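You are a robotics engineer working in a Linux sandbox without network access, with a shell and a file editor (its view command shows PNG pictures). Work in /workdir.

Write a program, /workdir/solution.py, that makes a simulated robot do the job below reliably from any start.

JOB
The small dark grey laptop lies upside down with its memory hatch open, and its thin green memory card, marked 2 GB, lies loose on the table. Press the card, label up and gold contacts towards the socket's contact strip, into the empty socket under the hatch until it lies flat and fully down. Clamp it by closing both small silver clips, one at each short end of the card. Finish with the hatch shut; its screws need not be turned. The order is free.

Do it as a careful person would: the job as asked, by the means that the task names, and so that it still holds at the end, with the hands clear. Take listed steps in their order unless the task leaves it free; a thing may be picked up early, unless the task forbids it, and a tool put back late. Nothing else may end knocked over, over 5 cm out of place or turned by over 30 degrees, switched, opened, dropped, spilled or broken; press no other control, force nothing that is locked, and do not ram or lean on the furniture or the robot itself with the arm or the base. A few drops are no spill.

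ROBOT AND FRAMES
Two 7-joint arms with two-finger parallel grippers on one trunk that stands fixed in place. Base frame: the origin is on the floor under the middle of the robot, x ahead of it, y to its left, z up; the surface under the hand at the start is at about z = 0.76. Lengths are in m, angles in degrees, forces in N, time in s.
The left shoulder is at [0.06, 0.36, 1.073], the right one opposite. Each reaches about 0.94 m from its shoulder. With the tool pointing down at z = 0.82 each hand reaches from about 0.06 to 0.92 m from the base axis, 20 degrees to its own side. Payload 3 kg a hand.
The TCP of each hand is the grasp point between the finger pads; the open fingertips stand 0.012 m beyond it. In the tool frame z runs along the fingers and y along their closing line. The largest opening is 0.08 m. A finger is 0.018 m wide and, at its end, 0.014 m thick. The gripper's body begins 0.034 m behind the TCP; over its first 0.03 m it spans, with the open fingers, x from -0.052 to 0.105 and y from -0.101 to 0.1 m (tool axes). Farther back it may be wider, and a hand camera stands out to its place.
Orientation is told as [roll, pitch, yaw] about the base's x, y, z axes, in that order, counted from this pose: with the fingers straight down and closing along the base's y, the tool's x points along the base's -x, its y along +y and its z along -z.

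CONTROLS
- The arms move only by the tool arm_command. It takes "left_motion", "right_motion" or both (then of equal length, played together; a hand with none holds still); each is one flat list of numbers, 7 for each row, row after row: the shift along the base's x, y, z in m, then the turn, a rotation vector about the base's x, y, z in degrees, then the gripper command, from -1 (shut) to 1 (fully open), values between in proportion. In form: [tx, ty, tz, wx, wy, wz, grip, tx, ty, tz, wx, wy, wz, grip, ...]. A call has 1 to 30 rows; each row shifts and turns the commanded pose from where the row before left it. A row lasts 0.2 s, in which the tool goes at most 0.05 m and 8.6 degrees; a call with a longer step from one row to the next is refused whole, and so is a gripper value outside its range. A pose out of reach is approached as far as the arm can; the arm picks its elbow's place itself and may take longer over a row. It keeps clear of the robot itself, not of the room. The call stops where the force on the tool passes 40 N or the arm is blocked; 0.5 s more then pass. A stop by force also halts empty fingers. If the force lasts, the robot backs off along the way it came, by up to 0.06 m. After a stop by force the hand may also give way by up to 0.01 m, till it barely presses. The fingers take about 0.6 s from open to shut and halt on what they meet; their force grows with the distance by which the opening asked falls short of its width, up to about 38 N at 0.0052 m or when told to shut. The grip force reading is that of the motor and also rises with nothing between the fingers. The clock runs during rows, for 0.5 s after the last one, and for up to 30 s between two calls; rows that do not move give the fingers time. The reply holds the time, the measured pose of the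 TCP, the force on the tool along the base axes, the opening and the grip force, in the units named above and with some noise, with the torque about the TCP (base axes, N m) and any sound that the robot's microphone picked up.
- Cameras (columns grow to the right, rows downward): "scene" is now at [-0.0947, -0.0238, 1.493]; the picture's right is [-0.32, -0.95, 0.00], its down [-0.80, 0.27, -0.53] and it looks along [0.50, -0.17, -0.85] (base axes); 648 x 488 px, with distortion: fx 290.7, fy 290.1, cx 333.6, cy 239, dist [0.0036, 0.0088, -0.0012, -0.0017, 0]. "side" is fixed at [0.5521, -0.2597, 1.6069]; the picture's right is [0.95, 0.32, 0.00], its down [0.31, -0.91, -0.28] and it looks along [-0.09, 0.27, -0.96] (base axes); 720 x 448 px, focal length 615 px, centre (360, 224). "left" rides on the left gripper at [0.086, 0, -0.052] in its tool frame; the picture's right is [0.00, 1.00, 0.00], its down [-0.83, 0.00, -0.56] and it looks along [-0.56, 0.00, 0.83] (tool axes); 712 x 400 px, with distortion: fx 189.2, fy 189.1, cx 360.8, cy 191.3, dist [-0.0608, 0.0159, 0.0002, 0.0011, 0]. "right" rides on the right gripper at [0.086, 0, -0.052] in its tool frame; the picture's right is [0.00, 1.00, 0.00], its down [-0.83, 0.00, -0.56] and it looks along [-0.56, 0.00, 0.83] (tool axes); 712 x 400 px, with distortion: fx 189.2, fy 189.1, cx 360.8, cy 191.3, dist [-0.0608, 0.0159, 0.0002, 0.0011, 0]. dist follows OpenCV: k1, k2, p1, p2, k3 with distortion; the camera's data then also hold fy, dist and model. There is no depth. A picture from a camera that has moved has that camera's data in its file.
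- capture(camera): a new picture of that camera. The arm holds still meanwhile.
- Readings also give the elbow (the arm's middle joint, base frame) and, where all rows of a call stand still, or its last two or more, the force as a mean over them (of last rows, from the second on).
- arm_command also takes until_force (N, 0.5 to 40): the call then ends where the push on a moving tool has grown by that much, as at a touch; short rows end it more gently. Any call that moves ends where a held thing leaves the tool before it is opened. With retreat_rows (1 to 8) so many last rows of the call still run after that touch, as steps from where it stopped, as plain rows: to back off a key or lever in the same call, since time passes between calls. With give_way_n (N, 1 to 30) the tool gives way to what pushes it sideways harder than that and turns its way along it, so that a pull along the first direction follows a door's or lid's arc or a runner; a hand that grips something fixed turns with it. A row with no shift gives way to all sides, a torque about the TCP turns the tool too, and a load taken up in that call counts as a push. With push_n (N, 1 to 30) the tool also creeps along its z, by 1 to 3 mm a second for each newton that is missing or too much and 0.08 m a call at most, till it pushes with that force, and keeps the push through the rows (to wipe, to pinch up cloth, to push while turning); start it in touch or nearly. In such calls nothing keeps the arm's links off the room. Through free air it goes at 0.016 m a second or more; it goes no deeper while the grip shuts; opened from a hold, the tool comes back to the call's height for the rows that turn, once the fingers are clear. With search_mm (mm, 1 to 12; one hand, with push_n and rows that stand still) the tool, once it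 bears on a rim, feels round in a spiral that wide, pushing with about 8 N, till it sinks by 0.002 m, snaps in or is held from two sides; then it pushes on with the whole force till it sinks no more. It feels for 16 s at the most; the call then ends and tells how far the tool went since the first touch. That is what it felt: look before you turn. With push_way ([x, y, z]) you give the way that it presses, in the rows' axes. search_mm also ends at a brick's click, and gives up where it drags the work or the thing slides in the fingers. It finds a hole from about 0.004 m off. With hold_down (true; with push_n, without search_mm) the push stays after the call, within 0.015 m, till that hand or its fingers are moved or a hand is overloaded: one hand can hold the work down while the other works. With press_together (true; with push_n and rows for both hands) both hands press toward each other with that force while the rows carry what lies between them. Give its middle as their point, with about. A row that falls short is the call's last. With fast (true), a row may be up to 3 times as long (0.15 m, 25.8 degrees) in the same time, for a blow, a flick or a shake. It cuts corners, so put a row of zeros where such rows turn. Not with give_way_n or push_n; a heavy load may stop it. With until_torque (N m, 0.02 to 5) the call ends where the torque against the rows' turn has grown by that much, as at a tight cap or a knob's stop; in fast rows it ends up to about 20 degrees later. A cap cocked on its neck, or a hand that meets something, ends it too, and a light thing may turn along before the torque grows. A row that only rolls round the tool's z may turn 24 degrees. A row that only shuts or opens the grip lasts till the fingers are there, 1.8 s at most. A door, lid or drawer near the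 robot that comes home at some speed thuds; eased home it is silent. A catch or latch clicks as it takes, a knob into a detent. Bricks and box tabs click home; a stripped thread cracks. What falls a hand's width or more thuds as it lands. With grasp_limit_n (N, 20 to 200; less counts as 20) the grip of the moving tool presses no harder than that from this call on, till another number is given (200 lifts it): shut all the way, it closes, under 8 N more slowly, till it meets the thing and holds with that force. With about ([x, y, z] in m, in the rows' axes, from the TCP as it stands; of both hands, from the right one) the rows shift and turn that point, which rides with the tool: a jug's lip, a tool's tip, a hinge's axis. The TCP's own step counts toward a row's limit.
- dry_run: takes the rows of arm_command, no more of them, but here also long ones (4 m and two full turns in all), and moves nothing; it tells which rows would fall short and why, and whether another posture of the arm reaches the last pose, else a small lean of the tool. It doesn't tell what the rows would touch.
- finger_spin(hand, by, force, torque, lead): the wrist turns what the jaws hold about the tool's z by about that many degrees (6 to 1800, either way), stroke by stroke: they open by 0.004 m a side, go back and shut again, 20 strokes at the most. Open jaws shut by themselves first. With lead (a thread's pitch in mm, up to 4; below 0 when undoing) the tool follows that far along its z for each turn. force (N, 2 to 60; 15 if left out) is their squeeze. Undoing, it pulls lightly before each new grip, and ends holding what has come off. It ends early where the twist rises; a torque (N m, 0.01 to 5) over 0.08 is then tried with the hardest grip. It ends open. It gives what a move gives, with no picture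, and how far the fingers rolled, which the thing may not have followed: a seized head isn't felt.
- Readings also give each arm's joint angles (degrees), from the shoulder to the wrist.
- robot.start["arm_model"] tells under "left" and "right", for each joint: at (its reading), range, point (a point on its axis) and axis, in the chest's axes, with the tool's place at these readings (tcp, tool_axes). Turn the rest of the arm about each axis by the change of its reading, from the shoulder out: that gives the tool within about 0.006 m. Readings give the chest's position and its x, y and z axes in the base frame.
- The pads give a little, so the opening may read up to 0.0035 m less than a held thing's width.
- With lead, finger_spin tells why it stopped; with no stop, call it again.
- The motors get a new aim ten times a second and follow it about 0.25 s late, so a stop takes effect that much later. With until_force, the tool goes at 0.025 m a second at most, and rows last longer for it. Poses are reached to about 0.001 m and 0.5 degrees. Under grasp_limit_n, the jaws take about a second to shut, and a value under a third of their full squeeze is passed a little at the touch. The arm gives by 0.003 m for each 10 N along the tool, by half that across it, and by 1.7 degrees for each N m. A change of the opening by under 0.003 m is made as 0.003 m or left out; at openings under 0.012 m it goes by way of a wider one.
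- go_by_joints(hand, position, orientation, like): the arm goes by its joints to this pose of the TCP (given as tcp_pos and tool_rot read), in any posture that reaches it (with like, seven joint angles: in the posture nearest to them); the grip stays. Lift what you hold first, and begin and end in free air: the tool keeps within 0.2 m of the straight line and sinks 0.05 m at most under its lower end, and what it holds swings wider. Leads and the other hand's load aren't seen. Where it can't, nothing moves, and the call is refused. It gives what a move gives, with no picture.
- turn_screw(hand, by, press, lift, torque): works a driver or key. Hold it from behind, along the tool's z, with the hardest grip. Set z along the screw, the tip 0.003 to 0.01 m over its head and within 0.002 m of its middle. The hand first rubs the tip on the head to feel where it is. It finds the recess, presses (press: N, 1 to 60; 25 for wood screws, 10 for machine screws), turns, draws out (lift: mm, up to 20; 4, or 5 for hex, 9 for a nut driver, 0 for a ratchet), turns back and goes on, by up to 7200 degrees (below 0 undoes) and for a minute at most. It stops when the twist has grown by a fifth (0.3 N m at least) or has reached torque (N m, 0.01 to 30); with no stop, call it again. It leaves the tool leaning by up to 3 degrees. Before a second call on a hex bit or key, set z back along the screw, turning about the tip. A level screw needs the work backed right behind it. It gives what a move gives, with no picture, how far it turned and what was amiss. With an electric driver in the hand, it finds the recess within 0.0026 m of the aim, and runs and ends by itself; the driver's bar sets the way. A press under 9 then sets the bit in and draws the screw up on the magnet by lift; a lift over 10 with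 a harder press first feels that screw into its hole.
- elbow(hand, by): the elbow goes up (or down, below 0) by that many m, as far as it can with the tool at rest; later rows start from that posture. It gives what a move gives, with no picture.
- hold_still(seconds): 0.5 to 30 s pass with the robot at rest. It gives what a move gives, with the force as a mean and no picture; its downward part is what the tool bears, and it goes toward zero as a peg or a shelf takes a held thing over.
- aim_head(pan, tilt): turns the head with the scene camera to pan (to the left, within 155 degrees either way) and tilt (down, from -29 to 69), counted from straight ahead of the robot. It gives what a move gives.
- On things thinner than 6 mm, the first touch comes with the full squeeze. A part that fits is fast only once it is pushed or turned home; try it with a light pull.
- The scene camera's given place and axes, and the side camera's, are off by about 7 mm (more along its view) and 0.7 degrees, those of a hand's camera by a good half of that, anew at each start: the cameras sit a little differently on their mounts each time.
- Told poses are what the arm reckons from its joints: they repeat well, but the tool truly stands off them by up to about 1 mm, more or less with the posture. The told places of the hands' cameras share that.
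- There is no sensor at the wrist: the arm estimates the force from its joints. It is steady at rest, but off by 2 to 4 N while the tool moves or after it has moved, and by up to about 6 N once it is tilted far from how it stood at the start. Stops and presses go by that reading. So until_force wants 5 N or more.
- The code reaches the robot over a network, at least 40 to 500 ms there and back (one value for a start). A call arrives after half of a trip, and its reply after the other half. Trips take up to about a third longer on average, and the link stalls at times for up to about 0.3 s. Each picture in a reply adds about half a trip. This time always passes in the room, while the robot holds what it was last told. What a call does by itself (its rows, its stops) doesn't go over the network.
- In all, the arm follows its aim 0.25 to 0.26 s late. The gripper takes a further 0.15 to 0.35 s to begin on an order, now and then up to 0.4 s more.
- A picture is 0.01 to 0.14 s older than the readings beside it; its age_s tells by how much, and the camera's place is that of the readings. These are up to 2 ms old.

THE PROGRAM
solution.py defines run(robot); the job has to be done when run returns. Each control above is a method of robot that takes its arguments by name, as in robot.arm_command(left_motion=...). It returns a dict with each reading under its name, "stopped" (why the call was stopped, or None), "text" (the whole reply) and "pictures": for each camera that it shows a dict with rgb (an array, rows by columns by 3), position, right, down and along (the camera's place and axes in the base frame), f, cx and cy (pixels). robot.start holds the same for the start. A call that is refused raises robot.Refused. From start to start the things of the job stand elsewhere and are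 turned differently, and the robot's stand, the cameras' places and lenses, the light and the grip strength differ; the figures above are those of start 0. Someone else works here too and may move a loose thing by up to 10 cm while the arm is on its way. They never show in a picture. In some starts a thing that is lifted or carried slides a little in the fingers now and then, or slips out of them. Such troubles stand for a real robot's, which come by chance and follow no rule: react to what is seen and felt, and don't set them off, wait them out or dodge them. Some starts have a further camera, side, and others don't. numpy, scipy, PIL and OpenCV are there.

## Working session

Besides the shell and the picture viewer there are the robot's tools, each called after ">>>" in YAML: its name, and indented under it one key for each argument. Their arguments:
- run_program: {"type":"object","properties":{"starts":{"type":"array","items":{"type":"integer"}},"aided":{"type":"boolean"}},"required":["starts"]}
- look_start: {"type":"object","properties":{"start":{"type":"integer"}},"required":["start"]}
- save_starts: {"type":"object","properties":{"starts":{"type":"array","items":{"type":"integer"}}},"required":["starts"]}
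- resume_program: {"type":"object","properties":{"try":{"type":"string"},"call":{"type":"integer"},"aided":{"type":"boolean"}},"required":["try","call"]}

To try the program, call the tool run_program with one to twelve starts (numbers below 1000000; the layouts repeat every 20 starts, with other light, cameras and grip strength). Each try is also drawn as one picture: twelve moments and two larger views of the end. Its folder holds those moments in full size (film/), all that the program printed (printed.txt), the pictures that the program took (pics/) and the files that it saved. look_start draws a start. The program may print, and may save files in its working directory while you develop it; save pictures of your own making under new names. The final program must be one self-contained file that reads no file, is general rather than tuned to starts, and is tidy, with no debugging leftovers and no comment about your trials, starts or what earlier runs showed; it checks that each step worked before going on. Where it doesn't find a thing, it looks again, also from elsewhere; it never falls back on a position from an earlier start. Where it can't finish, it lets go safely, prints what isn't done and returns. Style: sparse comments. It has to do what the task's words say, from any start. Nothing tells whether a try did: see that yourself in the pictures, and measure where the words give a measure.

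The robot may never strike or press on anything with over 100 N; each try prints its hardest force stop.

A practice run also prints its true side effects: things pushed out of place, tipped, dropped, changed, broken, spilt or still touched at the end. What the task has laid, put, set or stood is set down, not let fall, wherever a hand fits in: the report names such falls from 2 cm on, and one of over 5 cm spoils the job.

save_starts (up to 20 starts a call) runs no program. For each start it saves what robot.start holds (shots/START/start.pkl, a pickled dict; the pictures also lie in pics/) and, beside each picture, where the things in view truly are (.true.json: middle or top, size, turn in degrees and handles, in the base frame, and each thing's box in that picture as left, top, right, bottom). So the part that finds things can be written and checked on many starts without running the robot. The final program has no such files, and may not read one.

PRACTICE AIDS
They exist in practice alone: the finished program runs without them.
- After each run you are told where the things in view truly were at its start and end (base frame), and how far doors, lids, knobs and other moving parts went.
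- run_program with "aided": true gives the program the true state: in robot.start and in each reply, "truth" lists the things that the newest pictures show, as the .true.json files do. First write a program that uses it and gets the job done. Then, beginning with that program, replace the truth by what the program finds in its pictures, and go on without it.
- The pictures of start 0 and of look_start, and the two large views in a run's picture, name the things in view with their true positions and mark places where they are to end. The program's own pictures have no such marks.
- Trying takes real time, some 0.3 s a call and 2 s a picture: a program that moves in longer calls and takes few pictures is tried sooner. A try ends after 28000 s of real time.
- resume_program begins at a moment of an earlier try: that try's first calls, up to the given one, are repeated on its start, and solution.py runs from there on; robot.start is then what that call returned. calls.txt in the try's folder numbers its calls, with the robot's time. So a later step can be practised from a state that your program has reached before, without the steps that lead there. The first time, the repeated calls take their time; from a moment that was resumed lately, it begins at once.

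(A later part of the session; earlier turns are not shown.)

```bash
cd /workdir; cat > summ.py <<'E'
import pickle,json,glob,numpy as np
for i in range(20):
    s=pickle.load(open(f'shots/{i}/start.pkl','rb'))
    th={}
    for f in glob.glob(f'shots/{i}/pics/*.true.json'):
        for t in json.load(open(f))['things']:
            th.setdefault(t['name'],dict(t,cams=[]))
            if 'box' in t: th[t['name']]['cams'].append(f.split('_')[-1].split('.')[0])
    print('==',i,list(s['pictures']),s['left_tcp_pos'],s['right_tcp_pos'],s['head pan, tilt'],s['chest position'], s['left_tool_rot'], s['right_tool_rot'])
    for n,t in th.items():
        if 'memory' in n or 'laptop' in n:
            print('   ',{k:v for k,v in t.items() if k not in('box','moves')})
    print('    others:',[(n,t['centre'],t.get('size')) for n,t in th.items() if not('memory' in n or 'laptop' in n) and 'size' in t])
E
python3 summ.py
```

```text
== 0 ['scene', 'right', 'left', 'side'] [0.4993, 0.1312, 1.0822] [0.5772, -0.2944, 1.0112] [-18.9, 58.0] [0.0, 0.0, 1.073] [0.1, 0.0, 0.0] [0.0, 0.0, 0.0]
    {'name': 'small laptop', 'centre': [0.57, -0.05, 0.773], 'size': [0.256, 0.178, 0.026], 'yaw': 90.0, 'tilt': 0, 'foot_top_z': [0.76, 0.786], 'cams': ['side', 'scene', 'right', 'left']}
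    {'name': 'memory hatch', 'centre': [0.525, -0.05, 0.825], 'handles': [[0.502, -0.05, 0.857]], 'axis': [0.0, -1.0, 0.0], 'pivot': [0.545, -0.05, 0.787], 'now': 118.2, 'shut_open': [0.0, 120.0], 'cams': ['side', 'scene', 'right', 'left']}
    {'name': 'memory module', 'centre': [0.41, 0.0, 0.762], 'size': [0.068, 0.03, 0.004], 'yaw': 90.0, 'tilt': 0, 'foot_top_z': [0.76, 0.764], 'cams': ['side', 'scene', 'right', 'left']}
    others: [('kitchen scale', [0.47, 0.23, 0.769], [0.17, 0.22, 0.018]), ('pliers', [0.797, -0.168, 0.768], [0.173, 0.04, 0.016]), ('drinking glass', [0.68, 0.41, 0.815], [0.072, 0.07, 0.11]), ('spray bottle', [0.98, -0.25, 0.895], [0.111, 0.058, 0.27])]
== 1 ['scene', 'right', 'left', 'side'] [0.5523, 0.3218, 1.0773] [0.553, -0.2053, 1.053] [8.5, 51.9] [0.0001, -0.0, 1.0728] [0.0, -0.1, 0.1] [-0.2, 0.0, 0.4]
    {'name': 'small laptop', 'centre': [0.47, 0.05, 0.773], 'size': [0.256, 0.178, 0.026], 'yaw': 90.0, 'tilt': 0, 'foot_top_z': [0.76, 0.786], 'cams': ['side', 'scene', 'right', 'left']}
    {'name': 'right memory clip', 'centre': [0.472, 0.09, 0.782], 'axis': [-1.0, 0.0, 0.0], 'pivot': [0.472, 0.087, 0.78], 'now': 65.0, 'shut_open': [0.0, 65.0], 'cams': ['right']}
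    {'name': 'memory hatch', 'centre': [0.425, 0.05, 0.825], 'handles': [[0.402, 0.05, 0.857]], 'axis': [0.0, -1.0, 0.0], 'pivot': [0.445, 0.05, 0.787], 'now': 118.2, 'shut_open': [0.0, 120.0], 'cams': ['side', 'scene', 'right', 'left']}
    others: [('drinking glass', [0.58, 0.51, 0.815], [0.072, 0.07, 0.11]), ('pliers', [0.697, -0.067, 0.768], [0.173, 0.04, 0.016]), ('kitchen scale', [0.37, 0.33, 0.769], [0.17, 0.22, 0.018]), ('water beaker', [0.71, 0.52, 0.825], [0.094, 0.092, 0.13]), ('spray bottle', [0.88, -0.15, 0.895], [0.111, 0.058, 0.27])]
== 2 ['scene', 'right', 'left', 'side'] [0.4533, 0.2518, 1.099] [0.5463, -0.2139, 1.0901] [17.5, 49.3] [0.0001, 0.0001, 1.073] [0.0, 0.0, 0.1] [0.0, 0.0, 0.0]
    {'name': 'small laptop', 'centre': [0.57, 0.0, 0.773], 'size': [0.256, 0.178, 0.026], 'yaw': 90.0, 'tilt': 0, 'foot_top_z': [0.76, 0.786], 'cams': ['side', 'scene', 'right', 'left']}
    {'name': 'memory hatch', 'centre': [0.525, 0.0, 0.825], 'handles': [[0.502, 0.0, 0.857]], 'axis': [0.0, -1.0, 0.0], 'pivot': [0.545, 0.0, 0.787], 'now': 118.2, 'shut_open': [0.0, 120.0], 'cams': ['side', 'scene', 'right', 'left']}
    {'name': 'memory module', 'centre': [0.41, 0.05, 0.762], 'size': [0.068, 0.03, 0.004], 'yaw': 90.0, 'tilt': 0, 'foot_top_z': [0.76, 0.764], 'cams': ['side', 'scene', 'right', 'left']}
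    others: [('kitchen scale', [0.47, 0.28, 0.769], [0.17, 0.22, 0.018]), ('pliers', [0.797, -0.117, 0.768], [0.173, 0.04, 0.016]), ('drinking glass', [0.68, 0.46, 0.815], [0.072, 0.07, 0.11])]
== 3 ['scene', 'right', 'left', 'side'] [0.6434, 0.2564, 1.0289] [0.5724, -0.1859, 1.0913] [-4.0, 47.5] [0.0, -0.0, 1.073] [0.0, 0.0, 0.0] [0.0, 0.0, 0.0]
    {'name': 'small laptop', 'centre': [0.62, 0.0, 0.773], 'size': [0.256, 0.178, 0.026], 'yaw': 90.0, 'tilt': 0, 'foot_top_z': [0.76, 0.786], 'cams': ['side', 'scene', 'right', 'left']}
    {'name': 'memory hatch', 'centre': [0.575, 0.0, 0.825], 'handles': [[0.552, 0.0, 0.857]], 'axis': [0.0, -1.0, 0.0], 'pivot': [0.595, 0.0, 0.787], 'now': 118.2, 'shut_open': [0.0, 120.0], 'cams': ['side', 'scene', 'right', 'left']}
    {'name': 'memory module', 'centre': [0.46, 0.05, 0.762], 'size': [0.068, 0.03, 0.004], 'yaw': 90.0, 'tilt': 0, 'foot_top_z': [0.76, 0.764], 'cams': ['side', 'scene', 'right', 'left']}
    others: [('kitchen scale', [0.52, 0.28, 0.769], [0.17, 0.22, 0.018]), ('drinking glass', [0.73, 0.46, 0.815], [0.072, 0.07, 0.11]), ('water beaker', [0.86, 0.47, 0.825], [0.094, 0.092, 0.13]), ('pliers', [0.847, -0.117, 0.768], [0.173, 0.04, 0.016])]
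== 4 ['scene', 'right', 'left', 'side'] [0.632, 0.2988, 0.9999] [0.6834, -0.1346, 1.0442] [-12.7, 47.5] [-0.0001, 0.0001, 1.0732] [0.0, 0.0, 0.0] [-0.1, 0.0, 0.0]
    {'name': 'small laptop', 'centre': [0.47, 0.05, 0.773], 'size': [0.256, 0.178, 0.026], 'yaw': 90.0, 'tilt': 0, 'foot_top_z': [0.76, 0.786], 'cams': ['side', 'scene', 'right', 'left']}
    {'name': 'left memory clip', 'centre': [0.472, 0.01, 0.782], 'axis': [1.0, 0.0, 0.0], 'pivot': [0.472, 0.014, 0.78], 'now': 65.0, 'shut_open': [0.0, 65.0], 'cams': ['right', 'left']}
    {'name': 'right memory clip', 'centre': [0.472, 0.09, 0.782], 'axis': [-1.0, 0.0, 0.0], 'pivot': [0.472, 0.086, 0.78], 'now': 65.0, 'shut_open': [0.0, 65.0], 'cams': ['right', 'left']}
    {'name': 'memory hatch', 'centre': [0.425, 0.05, 0.825], 'handles': [[0.402, 0.05, 0.857]], 'axis': [0.0, -1.0, 0.0], 'pivot': [0.445, 0.05, 0.787], 'now': 118.2, 'shut_open': [0.0, 120.0], 'cams': ['side', 'scene', 'left']}
    {'name': 'memory module', 'centre': [0.31, 0.1, 0.762], 'size': [0.068, 0.03, 0.004], 'yaw': 90.0, 'tilt': 0, 'foot_top_z': [0.76, 0.764], 'cams': ['side', 'scene']}
    others: [('spray bottle', [0.88, -0.15, 0.895], [0.111, 0.058, 0.27]), ('pliers', [0.697, -0.068, 0.768], [0.173, 0.04, 0.016]), ('drinking glass', [0.58, 0.51, 0.815], [0.072, 0.07, 0.11]), ('water beaker', [0.71, 0.52, 0.825], [0.094, 0.092, 0.13]), ('kitchen scale', [0.37, 0.33, 0.769], [0.17, 0.22, 0.018])]
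== 5 ['scene', 'right', 'left', 'side'] [0.6288, 0.2133, 1.0313] [0.6038, -0.2669, 1.0353] [13.3, 57.7] [0.0, 0.0001, 1.0729] [0.0, 0.1, 0.1] [0.0, 0.0, 0.0]
    {'name': 'small laptop', 'centre': [0.57, -0.05, 0.773], 'size': [0.256, 0.178, 0.026], 'yaw': 90.0, 'tilt': 0, 'foot_top_z': [0.76, 0.786], 'cams': ['side', 'scene', 'right', 'left']}
    {'name': 'memory hatch', 'centre': [0.525, -0.05, 0.825], 'handles': [[0.502, -0.05, 0.857]], 'axis': [0.0, -1.0, 0.0], 'pivot': [0.545, -0.05, 0.787], 'now': 118.2, 'shut_open': [0.0, 120.0], 'cams': ['side', 'scene', 'right', 'left']}
    {'name': 'memory module', 'centre': [0.41, 0.0, 0.762], 'size': [0.068, 0.03, 0.004], 'yaw': 90.0, 'tilt': 0, 'foot_top_z': [0.76, 0.764], 'cams': ['side', 'scene', 'right', 'left']}
    others: [('drinking glass', [0.68, 0.41, 0.815], [0.072, 0.07, 0.11]), ('kitchen scale', [0.47, 0.23, 0.769], [0.17, 0.22, 0.018]), ('pliers', [0.797, -0.167, 0.768], [0.173, 0.04, 0.016]), ('water beaker', [0.81, 0.42, 0.825], [0.094, 0.092, 0.13]), ('spray bottle', [0.98, -0.25, 0.895], [0.111, 0.058, 0.27])]
== 6 ['scene', 'right', 'left', 'side'] [0.4789, 0.0767, 1.0312] [0.5771, -0.3366, 1.0715] [1.9, 56.3] [-0.0, 0.0001, 1.0731] [0.0, 0.0, 0.0] [0.0, -0.1, -0.1]
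    {'name': 'small laptop', 'centre': [0.52, -0.1, 0.773], 'size': [0.256, 0.178, 0.026], 'yaw': 90.0, 'tilt': 0, 'foot_top_z': [0.76, 0.786], 'cams': ['side', 'scene', 'right', 'left']}
    {'name': 'right memory clip', 'centre': [0.522, -0.06, 0.782], 'axis': [-1.0, 0.0, 0.0], 'pivot': [0.522, -0.063, 0.78], 'now': 65.0, 'shut_open': [0.0, 65.0], 'cams': ['side']}
    {'name': 'memory hatch', 'centre': [0.475, -0.1, 0.825], 'handles': [[0.452, -0.1, 0.857]], 'axis': [0.0, -1.0, 0.0], 'pivot': [0.495, -0.1, 0.787], 'now': 118.2, 'shut_open': [0.0, 120.0], 'cams': ['side', 'scene', 'right', 'left']}
    {'name': 'memory module', 'centre': [0.36, -0.05, 0.762], 'size': [0.068, 0.03, 0.004], 'yaw': 90.0, 'tilt': 0, 'foot_top_z': [0.76, 0.764], 'cams': ['side', 'scene', 'right', 'left']}
    others: [('kitchen scale', [0.42, 0.18, 0.769], [0.17, 0.22, 0.018]), ('pliers', [0.747, -0.217, 0.768], [0.173, 0.04, 0.016]), ('drinking glass', [0.63, 0.36, 0.815], [0.072, 0.07, 0.11]), ('spray bottle', [0.93, -0.3, 0.895], [0.111, 0.058, 0.27])]
== 7 ['scene', 'right', 'left', 'side'] [0.5599, 0.3047, 1.093] [0.5311, -0.1481, 0.998] [13.8, 60.8] [-0.0, -0.0002, 1.0731] [0.0, 0.0, 0.1] [0.0, 0.0, 0.1]
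    {'name': 'small laptop', 'centre': [0.47, 0.05, 0.773], 'size': [0.256, 0.178, 0.026], 'yaw': 90.0, 'tilt': 0, 'foot_top_z': [0.76, 0.786], 'cams': ['side', 'scene', 'right', 'left']}
    {'name': 'right memory clip', 'centre': [0.472, 0.09, 0.782], 'axis': [-1.0, 0.0, 0.0], 'pivot': [0.472, 0.087, 0.78], 'now': 65.0, 'shut_open': [0.0, 65.0], 'cams': ['right']}
    {'name': 'memory hatch', 'centre': [0.425, 0.05, 0.825], 'handles': [[0.402, 0.05, 0.857]], 'axis': [0.0, -1.0, 0.0], 'pivot': [0.445, 0.05, 0.787], 'now': 118.2, 'shut_open': [0.0, 120.0], 'cams': ['side', 'scene', 'right', 'left']}
    {'name': 'memory module', 'centre': [0.31, 0.1, 0.762], 'size': [0.068, 0.03, 0.004], 'yaw': 90.0, 'tilt': 0, 'foot_top_z': [0.76, 0.764], 'cams': ['side', 'scene', 'right', 'left']}
    others: [('pliers', [0.697, -0.067, 0.768], [0.173, 0.04, 0.016]), ('drinking glass', [0.58, 0.51, 0.815], [0.072, 0.07, 0.11]), ('kitchen scale', [0.37, 0.33, 0.769], [0.17, 0.22, 0.018]), ('spray bottle', [0.88, -0.15, 0.895], [0.111, 0.058, 0.27]), ('water beaker', [0.71, 0.52, 0.825], [0.094, 0.092, 0.13])]
== 8 ['scene', 'right', 'left', 'side'] [0.5352, 0.2879, 1.0952] [0.5757, -0.1426, 1.0146] [10.9, 40.6] [0.0, -0.0, 1.0731] [0.0, 0.0, 0.1] [0.0, 0.0, 0.1]
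    {'name': 'small laptop', 'centre': [0.52, 0.05, 0.773], 'size': [0.256, 0.178, 0.026], 'yaw': 90.0, 'tilt': 0, 'foot_top_z': [0.76, 0.786], 'cams': ['side', 'scene', 'right', 'left']}
    {'name': 'memory hatch', 'centre': [0.475, 0.05, 0.825], 'handles': [[0.452, 0.05, 0.857]], 'axis': [0.0, -1.0, 0.0], 'pivot': [0.495, 0.05, 0.787], 'now': 118.2, 'shut_open': [0.0, 120.0], 'cams': ['side', 'scene', 'right', 'left']}
    {'name': 'memory module', 'centre': [0.36, 0.1, 0.762], 'size': [0.068, 0.03, 0.004], 'yaw': 90.0, 'tilt': 0, 'foot_top_z': [0.76, 0.764], 'cams': ['side', 'scene', 'right', 'left']}
    others: [('pliers', [0.747, -0.067, 0.768], [0.173, 0.04, 0.016]), ('kitchen scale', [0.42, 0.33, 0.769], [0.17, 0.22, 0.018]), ('drinking glass', [0.63, 0.51, 0.815], [0.072, 0.07, 0.11]), ('spray bottle', [0.93, -0.15, 0.895], [0.111, 0.058, 0.27]), ('water beaker', [0.76, 0.52, 0.825], [0.094, 0.092, 0.13])]
== 9 ['scene', 'right', 'left', 'side'] [0.4932, 0.2179, 1.0347] [0.6311, -0.244, 1.0147] [17.7, 39.4] [-0.0001, 0.0001, 1.0731] [0.0, 0.1, -0.1] [-0.1, 0.1, 0.2]
    {'name': 'small laptop', 'centre': [0.57, 0.05, 0.773], 'size': [0.256, 0.178, 0.026], 'yaw': 90.0, 'tilt': 0, 'foot_top_z': [0.76, 0.786], 'cams': ['side', 'scene', 'right', 'left']}
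    {'name': 'left memory clip', 'centre': [0.572, 0.011, 0.782], 'axis': [1.0, 0.0, 0.0], 'pivot': [0.572, 0.014, 0.78], 'now': 65.0, 'shut_open': [0.0, 65.0], 'cams': ['right']}
    {'name': 'right memory clip', 'centre': [0.572, 0.09, 0.782], 'axis': [-1.0, 0.0, 0.0], 'pivot': [0.572, 0.087, 0.78], 'now': 65.0, 'shut_open': [0.0, 65.0], 'cams': ['right']}
    {'name': 'memory hatch', 'centre': [0.525, 0.05, 0.825], 'handles': [[0.502, 0.05, 0.857]], 'axis': [0.0, -1.0, 0.0], 'pivot': [0.545, 0.05, 0.787], 'now': 118.2, 'shut_open': [0.0, 120.0], 'cams': ['side', 'scene', 'right', 'left']}
    {'name': 'memory module', 'centre': [0.41, 0.1, 0.762], 'size': [0.068, 0.03, 0.004], 'yaw': 90.0, 'tilt': 0, 'foot_top_z': [0.76, 0.764], 'cams': ['side', 'scene', 'right', 'left']}
    others: [('kitchen scale', [0.47, 0.33, 0.769], [0.17, 0.22, 0.018]), ('pliers', [0.797, -0.067, 0.768], [0.173, 0.04, 0.016]), ('spray bottle', [0.98, -0.15, 0.895], [0.111, 0.058, 0.27]), ('drinking glass', [0.68, 0.51, 0.815], [0.072, 0.07, 0.11])]
== 10 ['scene', 'right', 'left', 'side'] [0.4564, 0.2473, 1.0483] [0.5907, -0.1963, 1.0751] [18.6, 42.0] [-0.0, -0.0001, 1.073] [0.0, 0.0, 0.0] [-0.1, -0.1, 0.0]
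    {'name': 'small laptop', 'centre': [0.57, 0.05, 0.773], 'size': [0.256, 0.178, 0.026], 'yaw': 90.0, 'tilt': 0, 'foot_top_z': [0.76, 0.786], 'cams': ['side', 'scene', 'right', 'left']}
    {'name': 'memory hatch', 'centre': [0.525, 0.05, 0.825], 'handles': [[0.502, 0.05, 0.857]], 'axis': [0.0, -1.0, 0.0], 'pivot': [0.545, 0.05, 0.787], 'now': 118.2, 'shut_open': [0.0, 120.0], 'cams': ['side', 'scene', 'right', 'left']}
    {'name': 'memory module', 'centre': [0.41, 0.1, 0.762], 'size': [0.068, 0.03, 0.004], 'yaw': 90.0, 'tilt': 0, 'foot_top_z': [0.76, 0.764], 'cams': ['side', 'scene', 'right', 'left']}
    others: [('kitchen scale', [0.47, 0.33, 0.769], [0.17, 0.22, 0.018]), ('pliers', [0.797, -0.067, 0.768], [0.173, 0.04, 0.016]), ('drinking glass', [0.68, 0.51, 0.815], [0.072, 0.07, 0.11]), ('spray bottle', [0.98, -0.15, 0.895], [0.111, 0.058, 0.27])]
== 11 ['scene', 'right', 'left', 'side'] [0.6178, 0.1318, 1.0019] [0.5173, -0.2683, 1.0878] [-7.9, 55.3] [-0.0, 0.0001, 1.0728] [0.0, 0.0, 0.0] [0.0, -0.1, 0.2]
    {'name': 'small laptop', 'centre': [0.47, -0.05, 0.773], 'size': [0.256, 0.178, 0.026], 'yaw': 90.0, 'tilt': 0, 'foot_top_z': [0.76, 0.786], 'cams': ['side', 'scene', 'right', 'left']}
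    {'name': 'left memory clip', 'centre': [0.472, -0.089, 0.782], 'axis': [1.0, 0.0, 0.0], 'pivot': [0.472, -0.086, 0.78], 'now': 65.0, 'shut_open': [0.0, 65.0], 'cams': ['left']}
    {'name': 'right memory clip', 'centre': [0.472, -0.01, 0.782], 'axis': [-1.0, 0.0, 0.0], 'pivot': [0.472, -0.013, 0.78], 'now': 65.0, 'shut_open': [0.0, 65.0], 'cams': ['left']}
    {'name': 'memory hatch', 'centre': [0.425, -0.05, 0.825], 'handles': [[0.402, -0.05, 0.857]], 'axis': [0.0, -1.0, 0.0], 'pivot': [0.445, -0.05, 0.787], 'now': 118.2, 'shut_open': [0.0, 120.0], 'cams': ['side', 'scene', 'right', 'left']}
    {'name': 'memory module', 'centre': [0.31, 0.0, 0.762], 'size': [0.068, 0.03, 0.004], 'yaw': 90.0, 'tilt': 0, 'foot_top_z': [0.76, 0.764], 'cams': ['side', 'scene', 'right']}
    others: [('drinking glass', [0.58, 0.41, 0.815], [0.072, 0.07, 0.11]), ('kitchen scale', [0.37, 0.23, 0.769], [0.17, 0.22, 0.018]), ('water beaker', [0.71, 0.42, 0.825], [0.094, 0.092, 0.13]), ('pliers', [0.697, -0.167, 0.768], [0.173, 0.04, 0.016]), ('spray bottle', [0.88, -0.25, 0.895], [0.111, 0.058, 0.27])]
== 12 ['scene', 'right', 'left', 'side'] [0.5642, 0.1512, 1.0896] [0.5444, -0.4069, 1.0166] [-30.1, 43.8] [-0.0, 0.0001, 1.0729] [0.0, 0.1, 0.0] [0.0, 0.0, 0.1]
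    {'name': 'small laptop', 'centre': [0.47, -0.1, 0.773], 'size': [0.256, 0.178, 0.026], 'yaw': 90.0, 'tilt': 0, 'foot_top_z': [0.76, 0.786], 'cams': ['side', 'scene', 'right', 'left']}
    {'name': 'left memory clip', 'centre': [0.472, -0.139, 0.782], 'axis': [1.0, 0.0, 0.0], 'pivot': [0.472, -0.136, 0.78], 'now': 65.0, 'shut_open': [0.0, 65.0], 'cams': ['right']}
    {'name': 'right memory clip', 'centre': [0.472, -0.06, 0.782], 'axis': [-1.0, 0.0, 0.0], 'pivot': [0.472, -0.063, 0.78], 'now': 65.0, 'shut_open': [0.0, 65.0], 'cams': ['right']}
    {'name': 'memory hatch', 'centre': [0.425, -0.1, 0.825], 'handles': [[0.402, -0.1, 0.857]], 'axis': [0.0, -1.0, 0.0], 'pivot': [0.445, -0.1, 0.787], 'now': 118.2, 'shut_open': [0.0, 120.0], 'cams': ['side', 'scene', 'right', 'left']}
    others: [('pliers', [0.697, -0.217, 0.768], [0.173, 0.04, 0.016]), ('drinking glass', [0.58, 0.36, 0.815], [0.072, 0.07, 0.11]), ('kitchen scale', [0.37, 0.18, 0.769], [0.17, 0.22, 0.018]), ('water beaker', [0.71, 0.37, 0.825], [0.094, 0.092, 0.13]), ('spray bottle', [0.88, -0.3, 0.895], [0.111, 0.058, 0.27])]
== 13 ['scene', 'right', 'left', 'side'] [0.4842, 0.2782, 1.0206] [0.5849, -0.2295, 1.0872] [24.6, 65.1] [0.0, -0.0001, 1.0731] [0.0, 0.1, 0.1] [-0.1, 0.0, 0.0]
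    {'name': 'small laptop', 'centre': [0.47, 0.05, 0.773], 'size': [0.256, 0.178, 0.026], 'yaw': 90.0, 'tilt': 0, 'foot_top_z': [0.76, 0.786], 'cams': ['side', 'scene', 'right', 'left']}
    {'name': 'left memory clip', 'centre': [0.472, 0.011, 0.782], 'axis': [1.0, 0.0, 0.0], 'pivot': [0.472, 0.014, 0.78], 'now': 65.0, 'shut_open': [0.0, 65.0], 'cams': ['right']}
    {'name': 'right memory clip', 'centre': [0.472, 0.09, 0.782], 'axis': [-1.0, 0.0, 0.0], 'pivot': [0.472, 0.087, 0.78], 'now': 65.0, 'shut_open': [0.0, 65.0], 'cams': ['right']}
    {'name': 'memory hatch', 'centre': [0.425, 0.05, 0.825], 'handles': [[0.402, 0.05, 0.857]], 'axis': [0.0, -1.0, 0.0], 'pivot': [0.445, 0.05, 0.787], 'now': 118.2, 'shut_open': [0.0, 120.0], 'cams': ['side', 'scene', 'right', 'left']}
    {'name': 'memory module', 'centre': [0.31, 0.1, 0.762], 'size': [0.068, 0.03, 0.004], 'yaw': 90.0, 'tilt': 0, 'foot_top_z': [0.76, 0.764], 'cams': ['side', 'scene', 'left']}
    others: [('kitchen scale', [0.37, 0.33, 0.769], [0.17, 0.22, 0.018]), ('drinking glass', [0.58, 0.51, 0.815], [0.072, 0.07, 0.11]), ('pliers', [0.697, -0.067, 0.768], [0.173, 0.04, 0.016]), ('spray bottle', [0.88, -0.15, 0.895], [0.111, 0.058, 0.27]), ('water beaker', [0.71, 0.52, 0.825], [0.094, 0.092, 0.13])]
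== 14 ['scene', 'right', 'left', 'side'] [0.5087, 0.2695, 1.079] [0.6202, -0.1973, 0.9968] [23.5, 52.0] [0.0001, 0.0, 1.073] [0.0, 0.1, 0.1] [0.0, 0.0, 0.1]
    {'name': 'small laptop', 'centre': [0.47, 0.05, 0.773], 'size': [0.256, 0.178, 0.026], 'yaw': 90.0, 'tilt': 0, 'foot_top_z': [0.76, 0.786], 'cams': ['side', 'scene', 'right', 'left']}
    {'name': 'left memory clip', 'centre': [0.472, 0.011, 0.782], 'axis': [1.0, 0.0, 0.0], 'pivot': [0.472, 0.014, 0.78], 'now': 65.0, 'shut_open': [0.0, 65.0], 'cams': ['right']}
    {'name': 'right memory clip', 'centre': [0.472, 0.09, 0.782], 'axis': [-1.0, 0.0, 0.0], 'pivot': [0.472, 0.087, 0.78], 'now': 65.0, 'shut_open': [0.0, 65.0], 'cams': ['right']}
    {'name': 'memory hatch', 'centre': [0.425, 0.05, 0.825], 'handles': [[0.402, 0.05, 0.857]], 'axis': [0.0, -1.0, 0.0], 'pivot': [0.445, 0.05, 0.787], 'now': 118.2, 'shut_open': [0.0, 120.0], 'cams': ['side', 'scene', 'right', 'left']}
    {'name': 'memory module', 'centre': [0.31, 0.1, 0.762], 'size': [0.068, 0.03, 0.004], 'yaw': 90.0, 'tilt': 0, 'foot_top_z': [0.76, 0.764], 'cams': ['side', 'scene', 'left']}
    others: [('pliers', [0.697, -0.067, 0.768], [0.173, 0.04, 0.016]), ('spray bottle', [0.88, -0.15, 0.895], [0.111, 0.058, 0.27]), ('kitchen scale', [0.37, 0.33, 0.769], [0.17, 0.22, 0.018]), ('drinking glass', [0.58, 0.51, 0.815], [0.072, 0.07, 0.11]), ('water beaker', [0.71, 0.52, 0.825], [0.094, 0.092, 0.13])]
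== 15 ['scene', 'right', 'left', 'side'] [0.5313, 0.2395, 1.0892] [0.6515, -0.2241, 1.072] [16.8, 62.7] [-0.0, 0.0001, 1.0731] [0.0, 0.0, 0.0] [0.0, 0.0, 0.0]
    {'name': 'small laptop', 'centre': [0.47, 0.05, 0.773], 'size': [0.256, 0.178, 0.026], 'yaw': 90.0, 'tilt': 0, 'foot_top_z': [0.76, 0.786], 'cams': ['side', 'scene', 'right', 'left']}
    {'name': 'left memory clip', 'centre': [0.472, 0.011, 0.782], 'axis': [1.0, 0.0, 0.0], 'pivot': [0.472, 0.014, 0.78], 'now': 65.0, 'shut_open': [0.0, 65.0], 'cams': ['right']}
    {'name': 'right memory clip', 'centre': [0.472, 0.09, 0.782], 'axis': [-1.0, 0.0, 0.0], 'pivot': [0.472, 0.087, 0.78], 'now': 65.0, 'shut_open': [0.0, 65.0], 'cams': ['right']}
    {'name': 'memory hatch', 'centre': [0.425, 0.05, 0.825], 'handles': [[0.402, 0.05, 0.857]], 'axis': [0.0, -1.0, 0.0], 'pivot': [0.445, 0.05, 0.787], 'now': 118.2, 'shut_open': [0.0, 120.0], 'cams': ['side', 'scene', 'right', 'left']}
    {'name': 'memory module', 'centre': [0.31, 0.1, 0.762], 'size': [0.068, 0.03, 0.004], 'yaw': 90.0, 'tilt': 0, 'foot_top_z': [0.76, 0.764], 'cams': ['side', 'scene', 'left']}
    others: [('spray bottle', [0.88, -0.15, 0.895], [0.111, 0.058, 0.27]), ('pliers', [0.697, -0.067, 0.768], [0.173, 0.04, 0.016]), ('kitchen scale', [0.37, 0.33, 0.769], [0.17, 0.22, 0.018]), ('drinking glass', [0.58, 0.51, 0.815], [0.072, 0.07, 0.11]), ('water beaker', [0.71, 0.52, 0.825], [0.094, 0.092, 0.13])]
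== 16 ['scene', 'right', 'left', 'side'] [0.5208, 0.3212, 1.0266] [0.5433, -0.1633, 1.0541] [-6.9, 42.5] [-0.0, 0.0, 1.0728] [0.0, 0.0, 0.0] [-0.1, -0.1, 0.0]
    {'name': 'small laptop', 'centre': [0.57, 0.1, 0.773], 'size': [0.256, 0.178, 0.026], 'yaw': 90.0, 'tilt': 0, 'foot_top_z': [0.76, 0.786], 'cams': ['side', 'scene', 'right', 'left']}
    {'name': 'memory hatch', 'centre': [0.525, 0.1, 0.825], 'handles': [[0.502, 0.1, 0.857]], 'axis': [0.0, -1.0, 0.0], 'pivot': [0.545, 0.1, 0.787], 'now': 118.2, 'shut_open': [0.0, 120.0], 'cams': ['side', 'scene', 'right', 'left']}
    {'name': 'memory module', 'centre': [0.41, 0.15, 0.762], 'size': [0.068, 0.03, 0.004], 'yaw': 90.0, 'tilt': 0, 'foot_top_z': [0.76, 0.764], 'cams': ['side', 'scene', 'right', 'left']}
    others: [('kitchen scale', [0.47, 0.38, 0.769], [0.17, 0.22, 0.018]), ('drinking glass', [0.68, 0.56, 0.815], [0.072, 0.07, 0.11]), ('pliers', [0.797, -0.017, 0.768], [0.173, 0.04, 0.016]), ('water beaker', [0.81, 0.57, 0.825], [0.094, 0.092, 0.13])]
== 17 ['scene', 'right', 'left', 'side'] [0.4983, 0.1913, 1.0767] [0.4951, -0.2205, 0.9917] [-11.2, 51.3] [-0.0001, -0.0002, 1.0728] [0.0, 0.0, 0.0] [0.0, 0.1, -0.1]
    {'name': 'small laptop', 'centre': [0.52, 0.0, 0.773], 'size': [0.256, 0.178, 0.026], 'yaw': 90.0, 'tilt': 0, 'foot_top_z': [0.76, 0.786], 'cams': ['side', 'scene', 'right', 'left']}
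    {'name': 'left memory clip', 'centre': [0.522, -0.04, 0.782], 'axis': [1.0, 0.0, 0.0], 'pivot': [0.522, -0.036, 0.78], 'now': 65.0, 'shut_open': [0.0, 65.0], 'cams': ['side']}
    {'name': 'right memory clip', 'centre': [0.522, 0.04, 0.782], 'axis': [-1.0, 0.0, 0.0], 'pivot': [0.522, 0.036, 0.78], 'now': 65.0, 'shut_open': [0.0, 65.0], 'cams': ['side']}
    {'name': 'memory hatch', 'centre': [0.475, 0.0, 0.825], 'handles': [[0.452, 0.0, 0.857]], 'axis': [0.0, -1.0, 0.0], 'pivot': [0.495, 0.0, 0.787], 'now': 118.2, 'shut_open': [0.0, 120.0], 'cams': ['side', 'scene', 'right', 'left']}
    {'name': 'memory module', 'centre': [0.36, 0.05, 0.762], 'size': [0.068, 0.03, 0.004], 'yaw': 90.0, 'tilt': 0, 'foot_top_z': [0.76, 0.764], 'cams': ['side', 'scene', 'right', 'left']}
    others: [('kitchen scale', [0.42, 0.28, 0.769], [0.17, 0.22, 0.018]), ('pliers', [0.747, -0.118, 0.768], [0.173, 0.04, 0.016]), ('drinking glass', [0.63, 0.46, 0.815], [0.072, 0.07, 0.11])]
== 18 ['scene', 'right', 'left', 'side'] [0.5175, 0.3493, 0.9957] [0.6268, -0.1164, 1.0687] [4.2, 54.8] [-0.0, 0.0, 1.0731] [0.0, 0.1, 0.0] [0.0, 0.0, 0.0]
    {'name': 'small laptop', 'centre': [0.47, 0.05, 0.773], 'size': [0.256, 0.178, 0.026], 'yaw': 90.0, 'tilt': 0, 'foot_top_z': [0.76, 0.786], 'cams': ['side', 'scene', 'right', 'left']}
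    {'name': 'left memory clip', 'centre': [0.472, 0.011, 0.782], 'axis': [1.0, 0.0, 0.0], 'pivot': [0.472, 0.014, 0.78], 'now': 65.0, 'shut_open': [0.0, 65.0], 'cams': ['right', 'left']}
    {'name': 'right memory clip', 'centre': [0.472, 0.09, 0.782], 'axis': [-1.0, 0.0, 0.0], 'pivot': [0.472, 0.087, 0.78], 'now': 65.0, 'shut_open': [0.0, 65.0], 'cams': ['right', 'left']}
    {'name': 'memory hatch', 'centre': [0.425, 0.05, 0.825], 'handles': [[0.402, 0.05, 0.857]], 'axis': [0.0, -1.0, 0.0], 'pivot': [0.445, 0.05, 0.787], 'now': 118.2, 'shut_open': [0.0, 120.0], 'cams': ['side', 'scene', 'right', 'left']}
    {'name': 'memory module', 'centre': [0.31, 0.1, 0.762], 'size': [0.068, 0.03, 0.004], 'yaw': 90.0, 'tilt': 0, 'foot_top_z': [0.76, 0.764], 'cams': ['side', 'scene', 'left']}
    others: [('drinking glass', [0.58, 0.51, 0.815], [0.072, 0.07, 0.11]), ('kitchen scale', [0.37, 0.33, 0.769], [0.17, 0.22, 0.018]), ('water beaker', [0.71, 0.52, 0.825], [0.094, 0.092, 0.13]), ('pliers', [0.697, -0.067, 0.768], [0.173, 0.04, 0.016]), ('spray bottle', [0.88, -0.15, 0.895], [0.111, 0.058, 0.27]), ('parts bin', [0.55, 0.73, 0.797], [0.09, 0.141, 0.075])]
== 19 ['scene', 'right', 'left', 'side'] [0.4666, 0.3315, 1.0131] [0.6245, -0.1925, 1.0675] [-2.7, 55.5] [0.0001, -0.0001, 1.0729] [0.0, 0.0, 0.1] [0.0, 0.0, 0.1]
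    {'name': 'small laptop', 'centre': [0.62, 0.1, 0.773], 'size': [0.256, 0.178, 0.026], 'yaw': 90.0, 'tilt': 0, 'foot_top_z': [0.76, 0.786], 'cams': ['side', 'scene', 'right', 'left']}
    {'name': 'memory hatch', 'centre': [0.575, 0.1, 0.825], 'handles': [[0.552, 0.1, 0.857]], 'axis': [0.0, -1.0, 0.0], 'pivot': [0.595, 0.1, 0.787], 'now': 118.2, 'shut_open': [0.0, 120.0], 'cams': ['side', 'scene', 'right', 'left']}
    {'name': 'memory module', 'centre': [0.46, 0.15, 0.762], 'size': [0.068, 0.03, 0.004], 'yaw': 90.0, 'tilt': 0, 'foot_top_z': [0.76, 0.764], 'cams': ['side', 'scene', 'right', 'left']}
    others: [('kitchen scale', [0.52, 0.38, 0.769], [0.17, 0.22, 0.018]), ('drinking glass', [0.73, 0.56, 0.815], [0.072, 0.07, 0.11]), ('pliers', [0.847, -0.018, 0.768], [0.173, 0.04, 0.016])]
```

```bash
cd /workdir; mkdir -p dev; cat > dev/mont.py <<'E'
import pickle,numpy as np,cv2
for cam in ['scene','side','left','right']:
    ims=[]
    for i in range(20):
        s=pickle.load(open(f'shots/{i}/start.pkl','rb'))
        im=s['pictures'][cam]['rgb'][:,:,::-1].copy()
        im=cv2.resize(im,(480,int(480*im.shape[0]/im.shape[1])),interpolation=cv2.INTER_AREA)
        cv2.putText(im,str(i),(5,20),0,0.7,(0,255,255),2)
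        ims.append(im)
    h=max(i.shape[0] for i in ims)
    ims=[np.pad(i,((0,h-i.shape[0]),(0,0),(0,0))) for i in ims]
    cv2.imwrite(f'dev/m_{cam}.png',np.vstack([np.hstack(ims[r*4:r*4+4]) for r in range(5)]))
for i in range(20):
    s=pickle.load(open(f'shots/{i}/start.pkl','rb'))
    print(i,[(c,p['rgb'].shape,p['f'],np.round(p['position'],2).tolist()) for c,p in s['pictures'].items()])
E
python3 dev/mont.py
```

```text
0 [('scene', (488, 648, 3), 290.7, [-0.09, -0.02, 1.49]), ('right', (400, 712, 3), 189.2, [0.49, -0.29, 1.06]), ('left', (400, 712, 3), 189.2, [0.41, 0.13, 1.13]), ('side', (448, 720, 3), 615.4, [0.55, -0.26, 1.61])]
1 [('scene', (488, 648, 3), 295.6, [-0.08, 0.01, 1.5]), ('right', (400, 712, 3), 189.2, [0.47, -0.21, 1.1]), ('left', (400, 712, 3), 189.2, [0.46, 0.32, 1.13]), ('side', (448, 720, 3), 615.4, [0.6, -0.06, 1.67])]
2 [('scene', (488, 648, 3), 290.4, [-0.08, 0.02, 1.5]), ('right', (400, 712, 3), 189.2, [0.46, -0.21, 1.14]), ('left', (400, 712, 3), 189.2, [0.37, 0.25, 1.15]), ('side', (448, 720, 3), 615.4, [0.49, -0.06, 1.66])]
3 [('scene', (488, 648, 3), 334.5, [-0.08, -0.01, 1.51]), ('right', (400, 712, 3), 189.2, [0.49, -0.19, 1.14]), ('left', (400, 712, 3), 189.2, [0.56, 0.26, 1.08]), ('side', (448, 720, 3), 615.4, [0.64, -0.01, 1.64])]
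4 [('scene', (488, 648, 3), 302.0, [-0.08, -0.02, 1.51]), ('right', (400, 712, 3), 189.2, [0.6, -0.13, 1.1]), ('left', (400, 712, 3), 189.2, [0.55, 0.3, 1.05]), ('side', (448, 720, 3), 600.6, [0.27, -0.14, 1.65])]
5 [('scene', (488, 648, 3), 301.1, [-0.09, 0.02, 1.49]), ('right', (400, 712, 3), 189.2, [0.52, -0.27, 1.09]), ('left', (400, 712, 3), 189.2, [0.54, 0.21, 1.08]), ('side', (448, 720, 3), 615.4, [0.61, 0.0, 1.66])]
6 [('scene', (488, 648, 3), 307.0, [-0.09, 0.0, 1.5]), ('right', (400, 712, 3), 189.2, [0.49, -0.34, 1.12]), ('left', (400, 712, 3), 189.2, [0.39, 0.08, 1.08]), ('side', (448, 720, 3), 615.4, [0.7, -0.14, 1.61])]
7 [('scene', (488, 648, 3), 312.9, [-0.1, 0.02, 1.49]), ('right', (400, 712, 3), 189.2, [0.44, -0.15, 1.05]), ('left', (400, 712, 3), 189.2, [0.47, 0.3, 1.15]), ('side', (448, 720, 3), 615.4, [0.31, 0.09, 1.7])]
8 [('scene', (488, 648, 3), 278.2, [-0.07, 0.02, 1.52]), ('right', (400, 712, 3), 189.2, [0.49, -0.14, 1.07]), ('left', (400, 712, 3), 189.2, [0.45, 0.29, 1.15]), ('side', (448, 720, 3), 615.4, [0.25, 0.13, 1.63])]
9 [('scene', (488, 648, 3), 297.2, [-0.08, 0.03, 1.52]), ('right', (400, 712, 3), 189.2, [0.54, -0.24, 1.07]), ('left', (400, 712, 3), 189.2, [0.41, 0.22, 1.09]), ('side', (448, 720, 3), 615.4, [0.55, -0.01, 1.65])]
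10 [('scene', (488, 648, 3), 265.7, [-0.08, 0.03, 1.52]), ('right', (400, 712, 3), 189.2, [0.5, -0.2, 1.13]), ('left', (400, 712, 3), 189.2, [0.37, 0.25, 1.1]), ('side', (448, 720, 3), 615.4, [0.59, 0.08, 1.64])]
11 [('scene', (488, 648, 3), 273.7, [-0.09, -0.01, 1.5]), ('right', (400, 712, 3), 189.2, [0.43, -0.27, 1.14]), ('left', (400, 712, 3), 189.2, [0.53, 0.13, 1.05]), ('side', (448, 720, 3), 615.4, [0.47, -0.04, 1.66])]
12 [('scene', (488, 648, 3), 284.6, [-0.09, -0.04, 1.51]), ('right', (400, 712, 3), 189.2, [0.46, -0.41, 1.07]), ('left', (400, 712, 3), 189.2, [0.48, 0.15, 1.14]), ('side', (448, 720, 3), 615.4, [0.54, -0.28, 1.71])]
13 [('scene', (488, 648, 3), 275.2, [-0.11, 0.03, 1.48]), ('right', (400, 712, 3), 189.2, [0.5, -0.23, 1.14]), ('left', (400, 712, 3), 189.2, [0.4, 0.28, 1.07]), ('side', (448, 720, 3), 615.4, [0.53, -0.03, 1.71])]
14 [('scene', (488, 648, 3), 277.2, [-0.09, 0.03, 1.5]), ('right', (400, 712, 3), 189.2, [0.53, -0.2, 1.05]), ('left', (400, 712, 3), 189.2, [0.42, 0.27, 1.13]), ('side', (448, 720, 3), 615.4, [0.32, 0.04, 1.68])]
15 [('scene', (488, 648, 3), 293.2, [-0.1, 0.02, 1.49]), ('right', (400, 712, 3), 189.2, [0.56, -0.22, 1.12]), ('left', (400, 712, 3), 189.2, [0.44, 0.24, 1.14]), ('side', (448, 720, 3), 615.4, [0.64, -0.06, 1.69])]
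16 [('scene', (488, 648, 3), 330.6, [-0.08, -0.01, 1.52]), ('right', (400, 712, 3), 189.2, [0.46, -0.16, 1.11]), ('left', (400, 712, 3), 189.2, [0.43, 0.32, 1.08]), ('side', (448, 720, 3), 615.4, [0.41, -0.06, 1.63])]
17 [('scene', (488, 648, 3), 250.9, [-0.08, -0.02, 1.5]), ('right', (400, 712, 3), 189.2, [0.41, -0.22, 1.04]), ('left', (400, 712, 3), 189.2, [0.41, 0.19, 1.13]), ('side', (448, 720, 3), 615.4, [0.58, -0.05, 1.62])]
18 [('scene', (488, 648, 3), 253.2, [-0.09, 0.01, 1.5]), ('right', (400, 712, 3), 189.2, [0.54, -0.12, 1.12]), ('left', (400, 712, 3), 189.2, [0.43, 0.35, 1.05]), ('side', (448, 720, 3), 615.4, [0.24, 0.05, 1.68])]
19 [('scene', (488, 648, 3), 265.0, [-0.09, -0.0, 1.5]), ('right', (400, 712, 3), 189.2, [0.54, -0.19, 1.12]), ('left', (400, 712, 3), 189.2, [0.38, 0.33, 1.07]), ('side', (448, 720, 3), 615.4, [0.58, 0.19, 1.67])]
```

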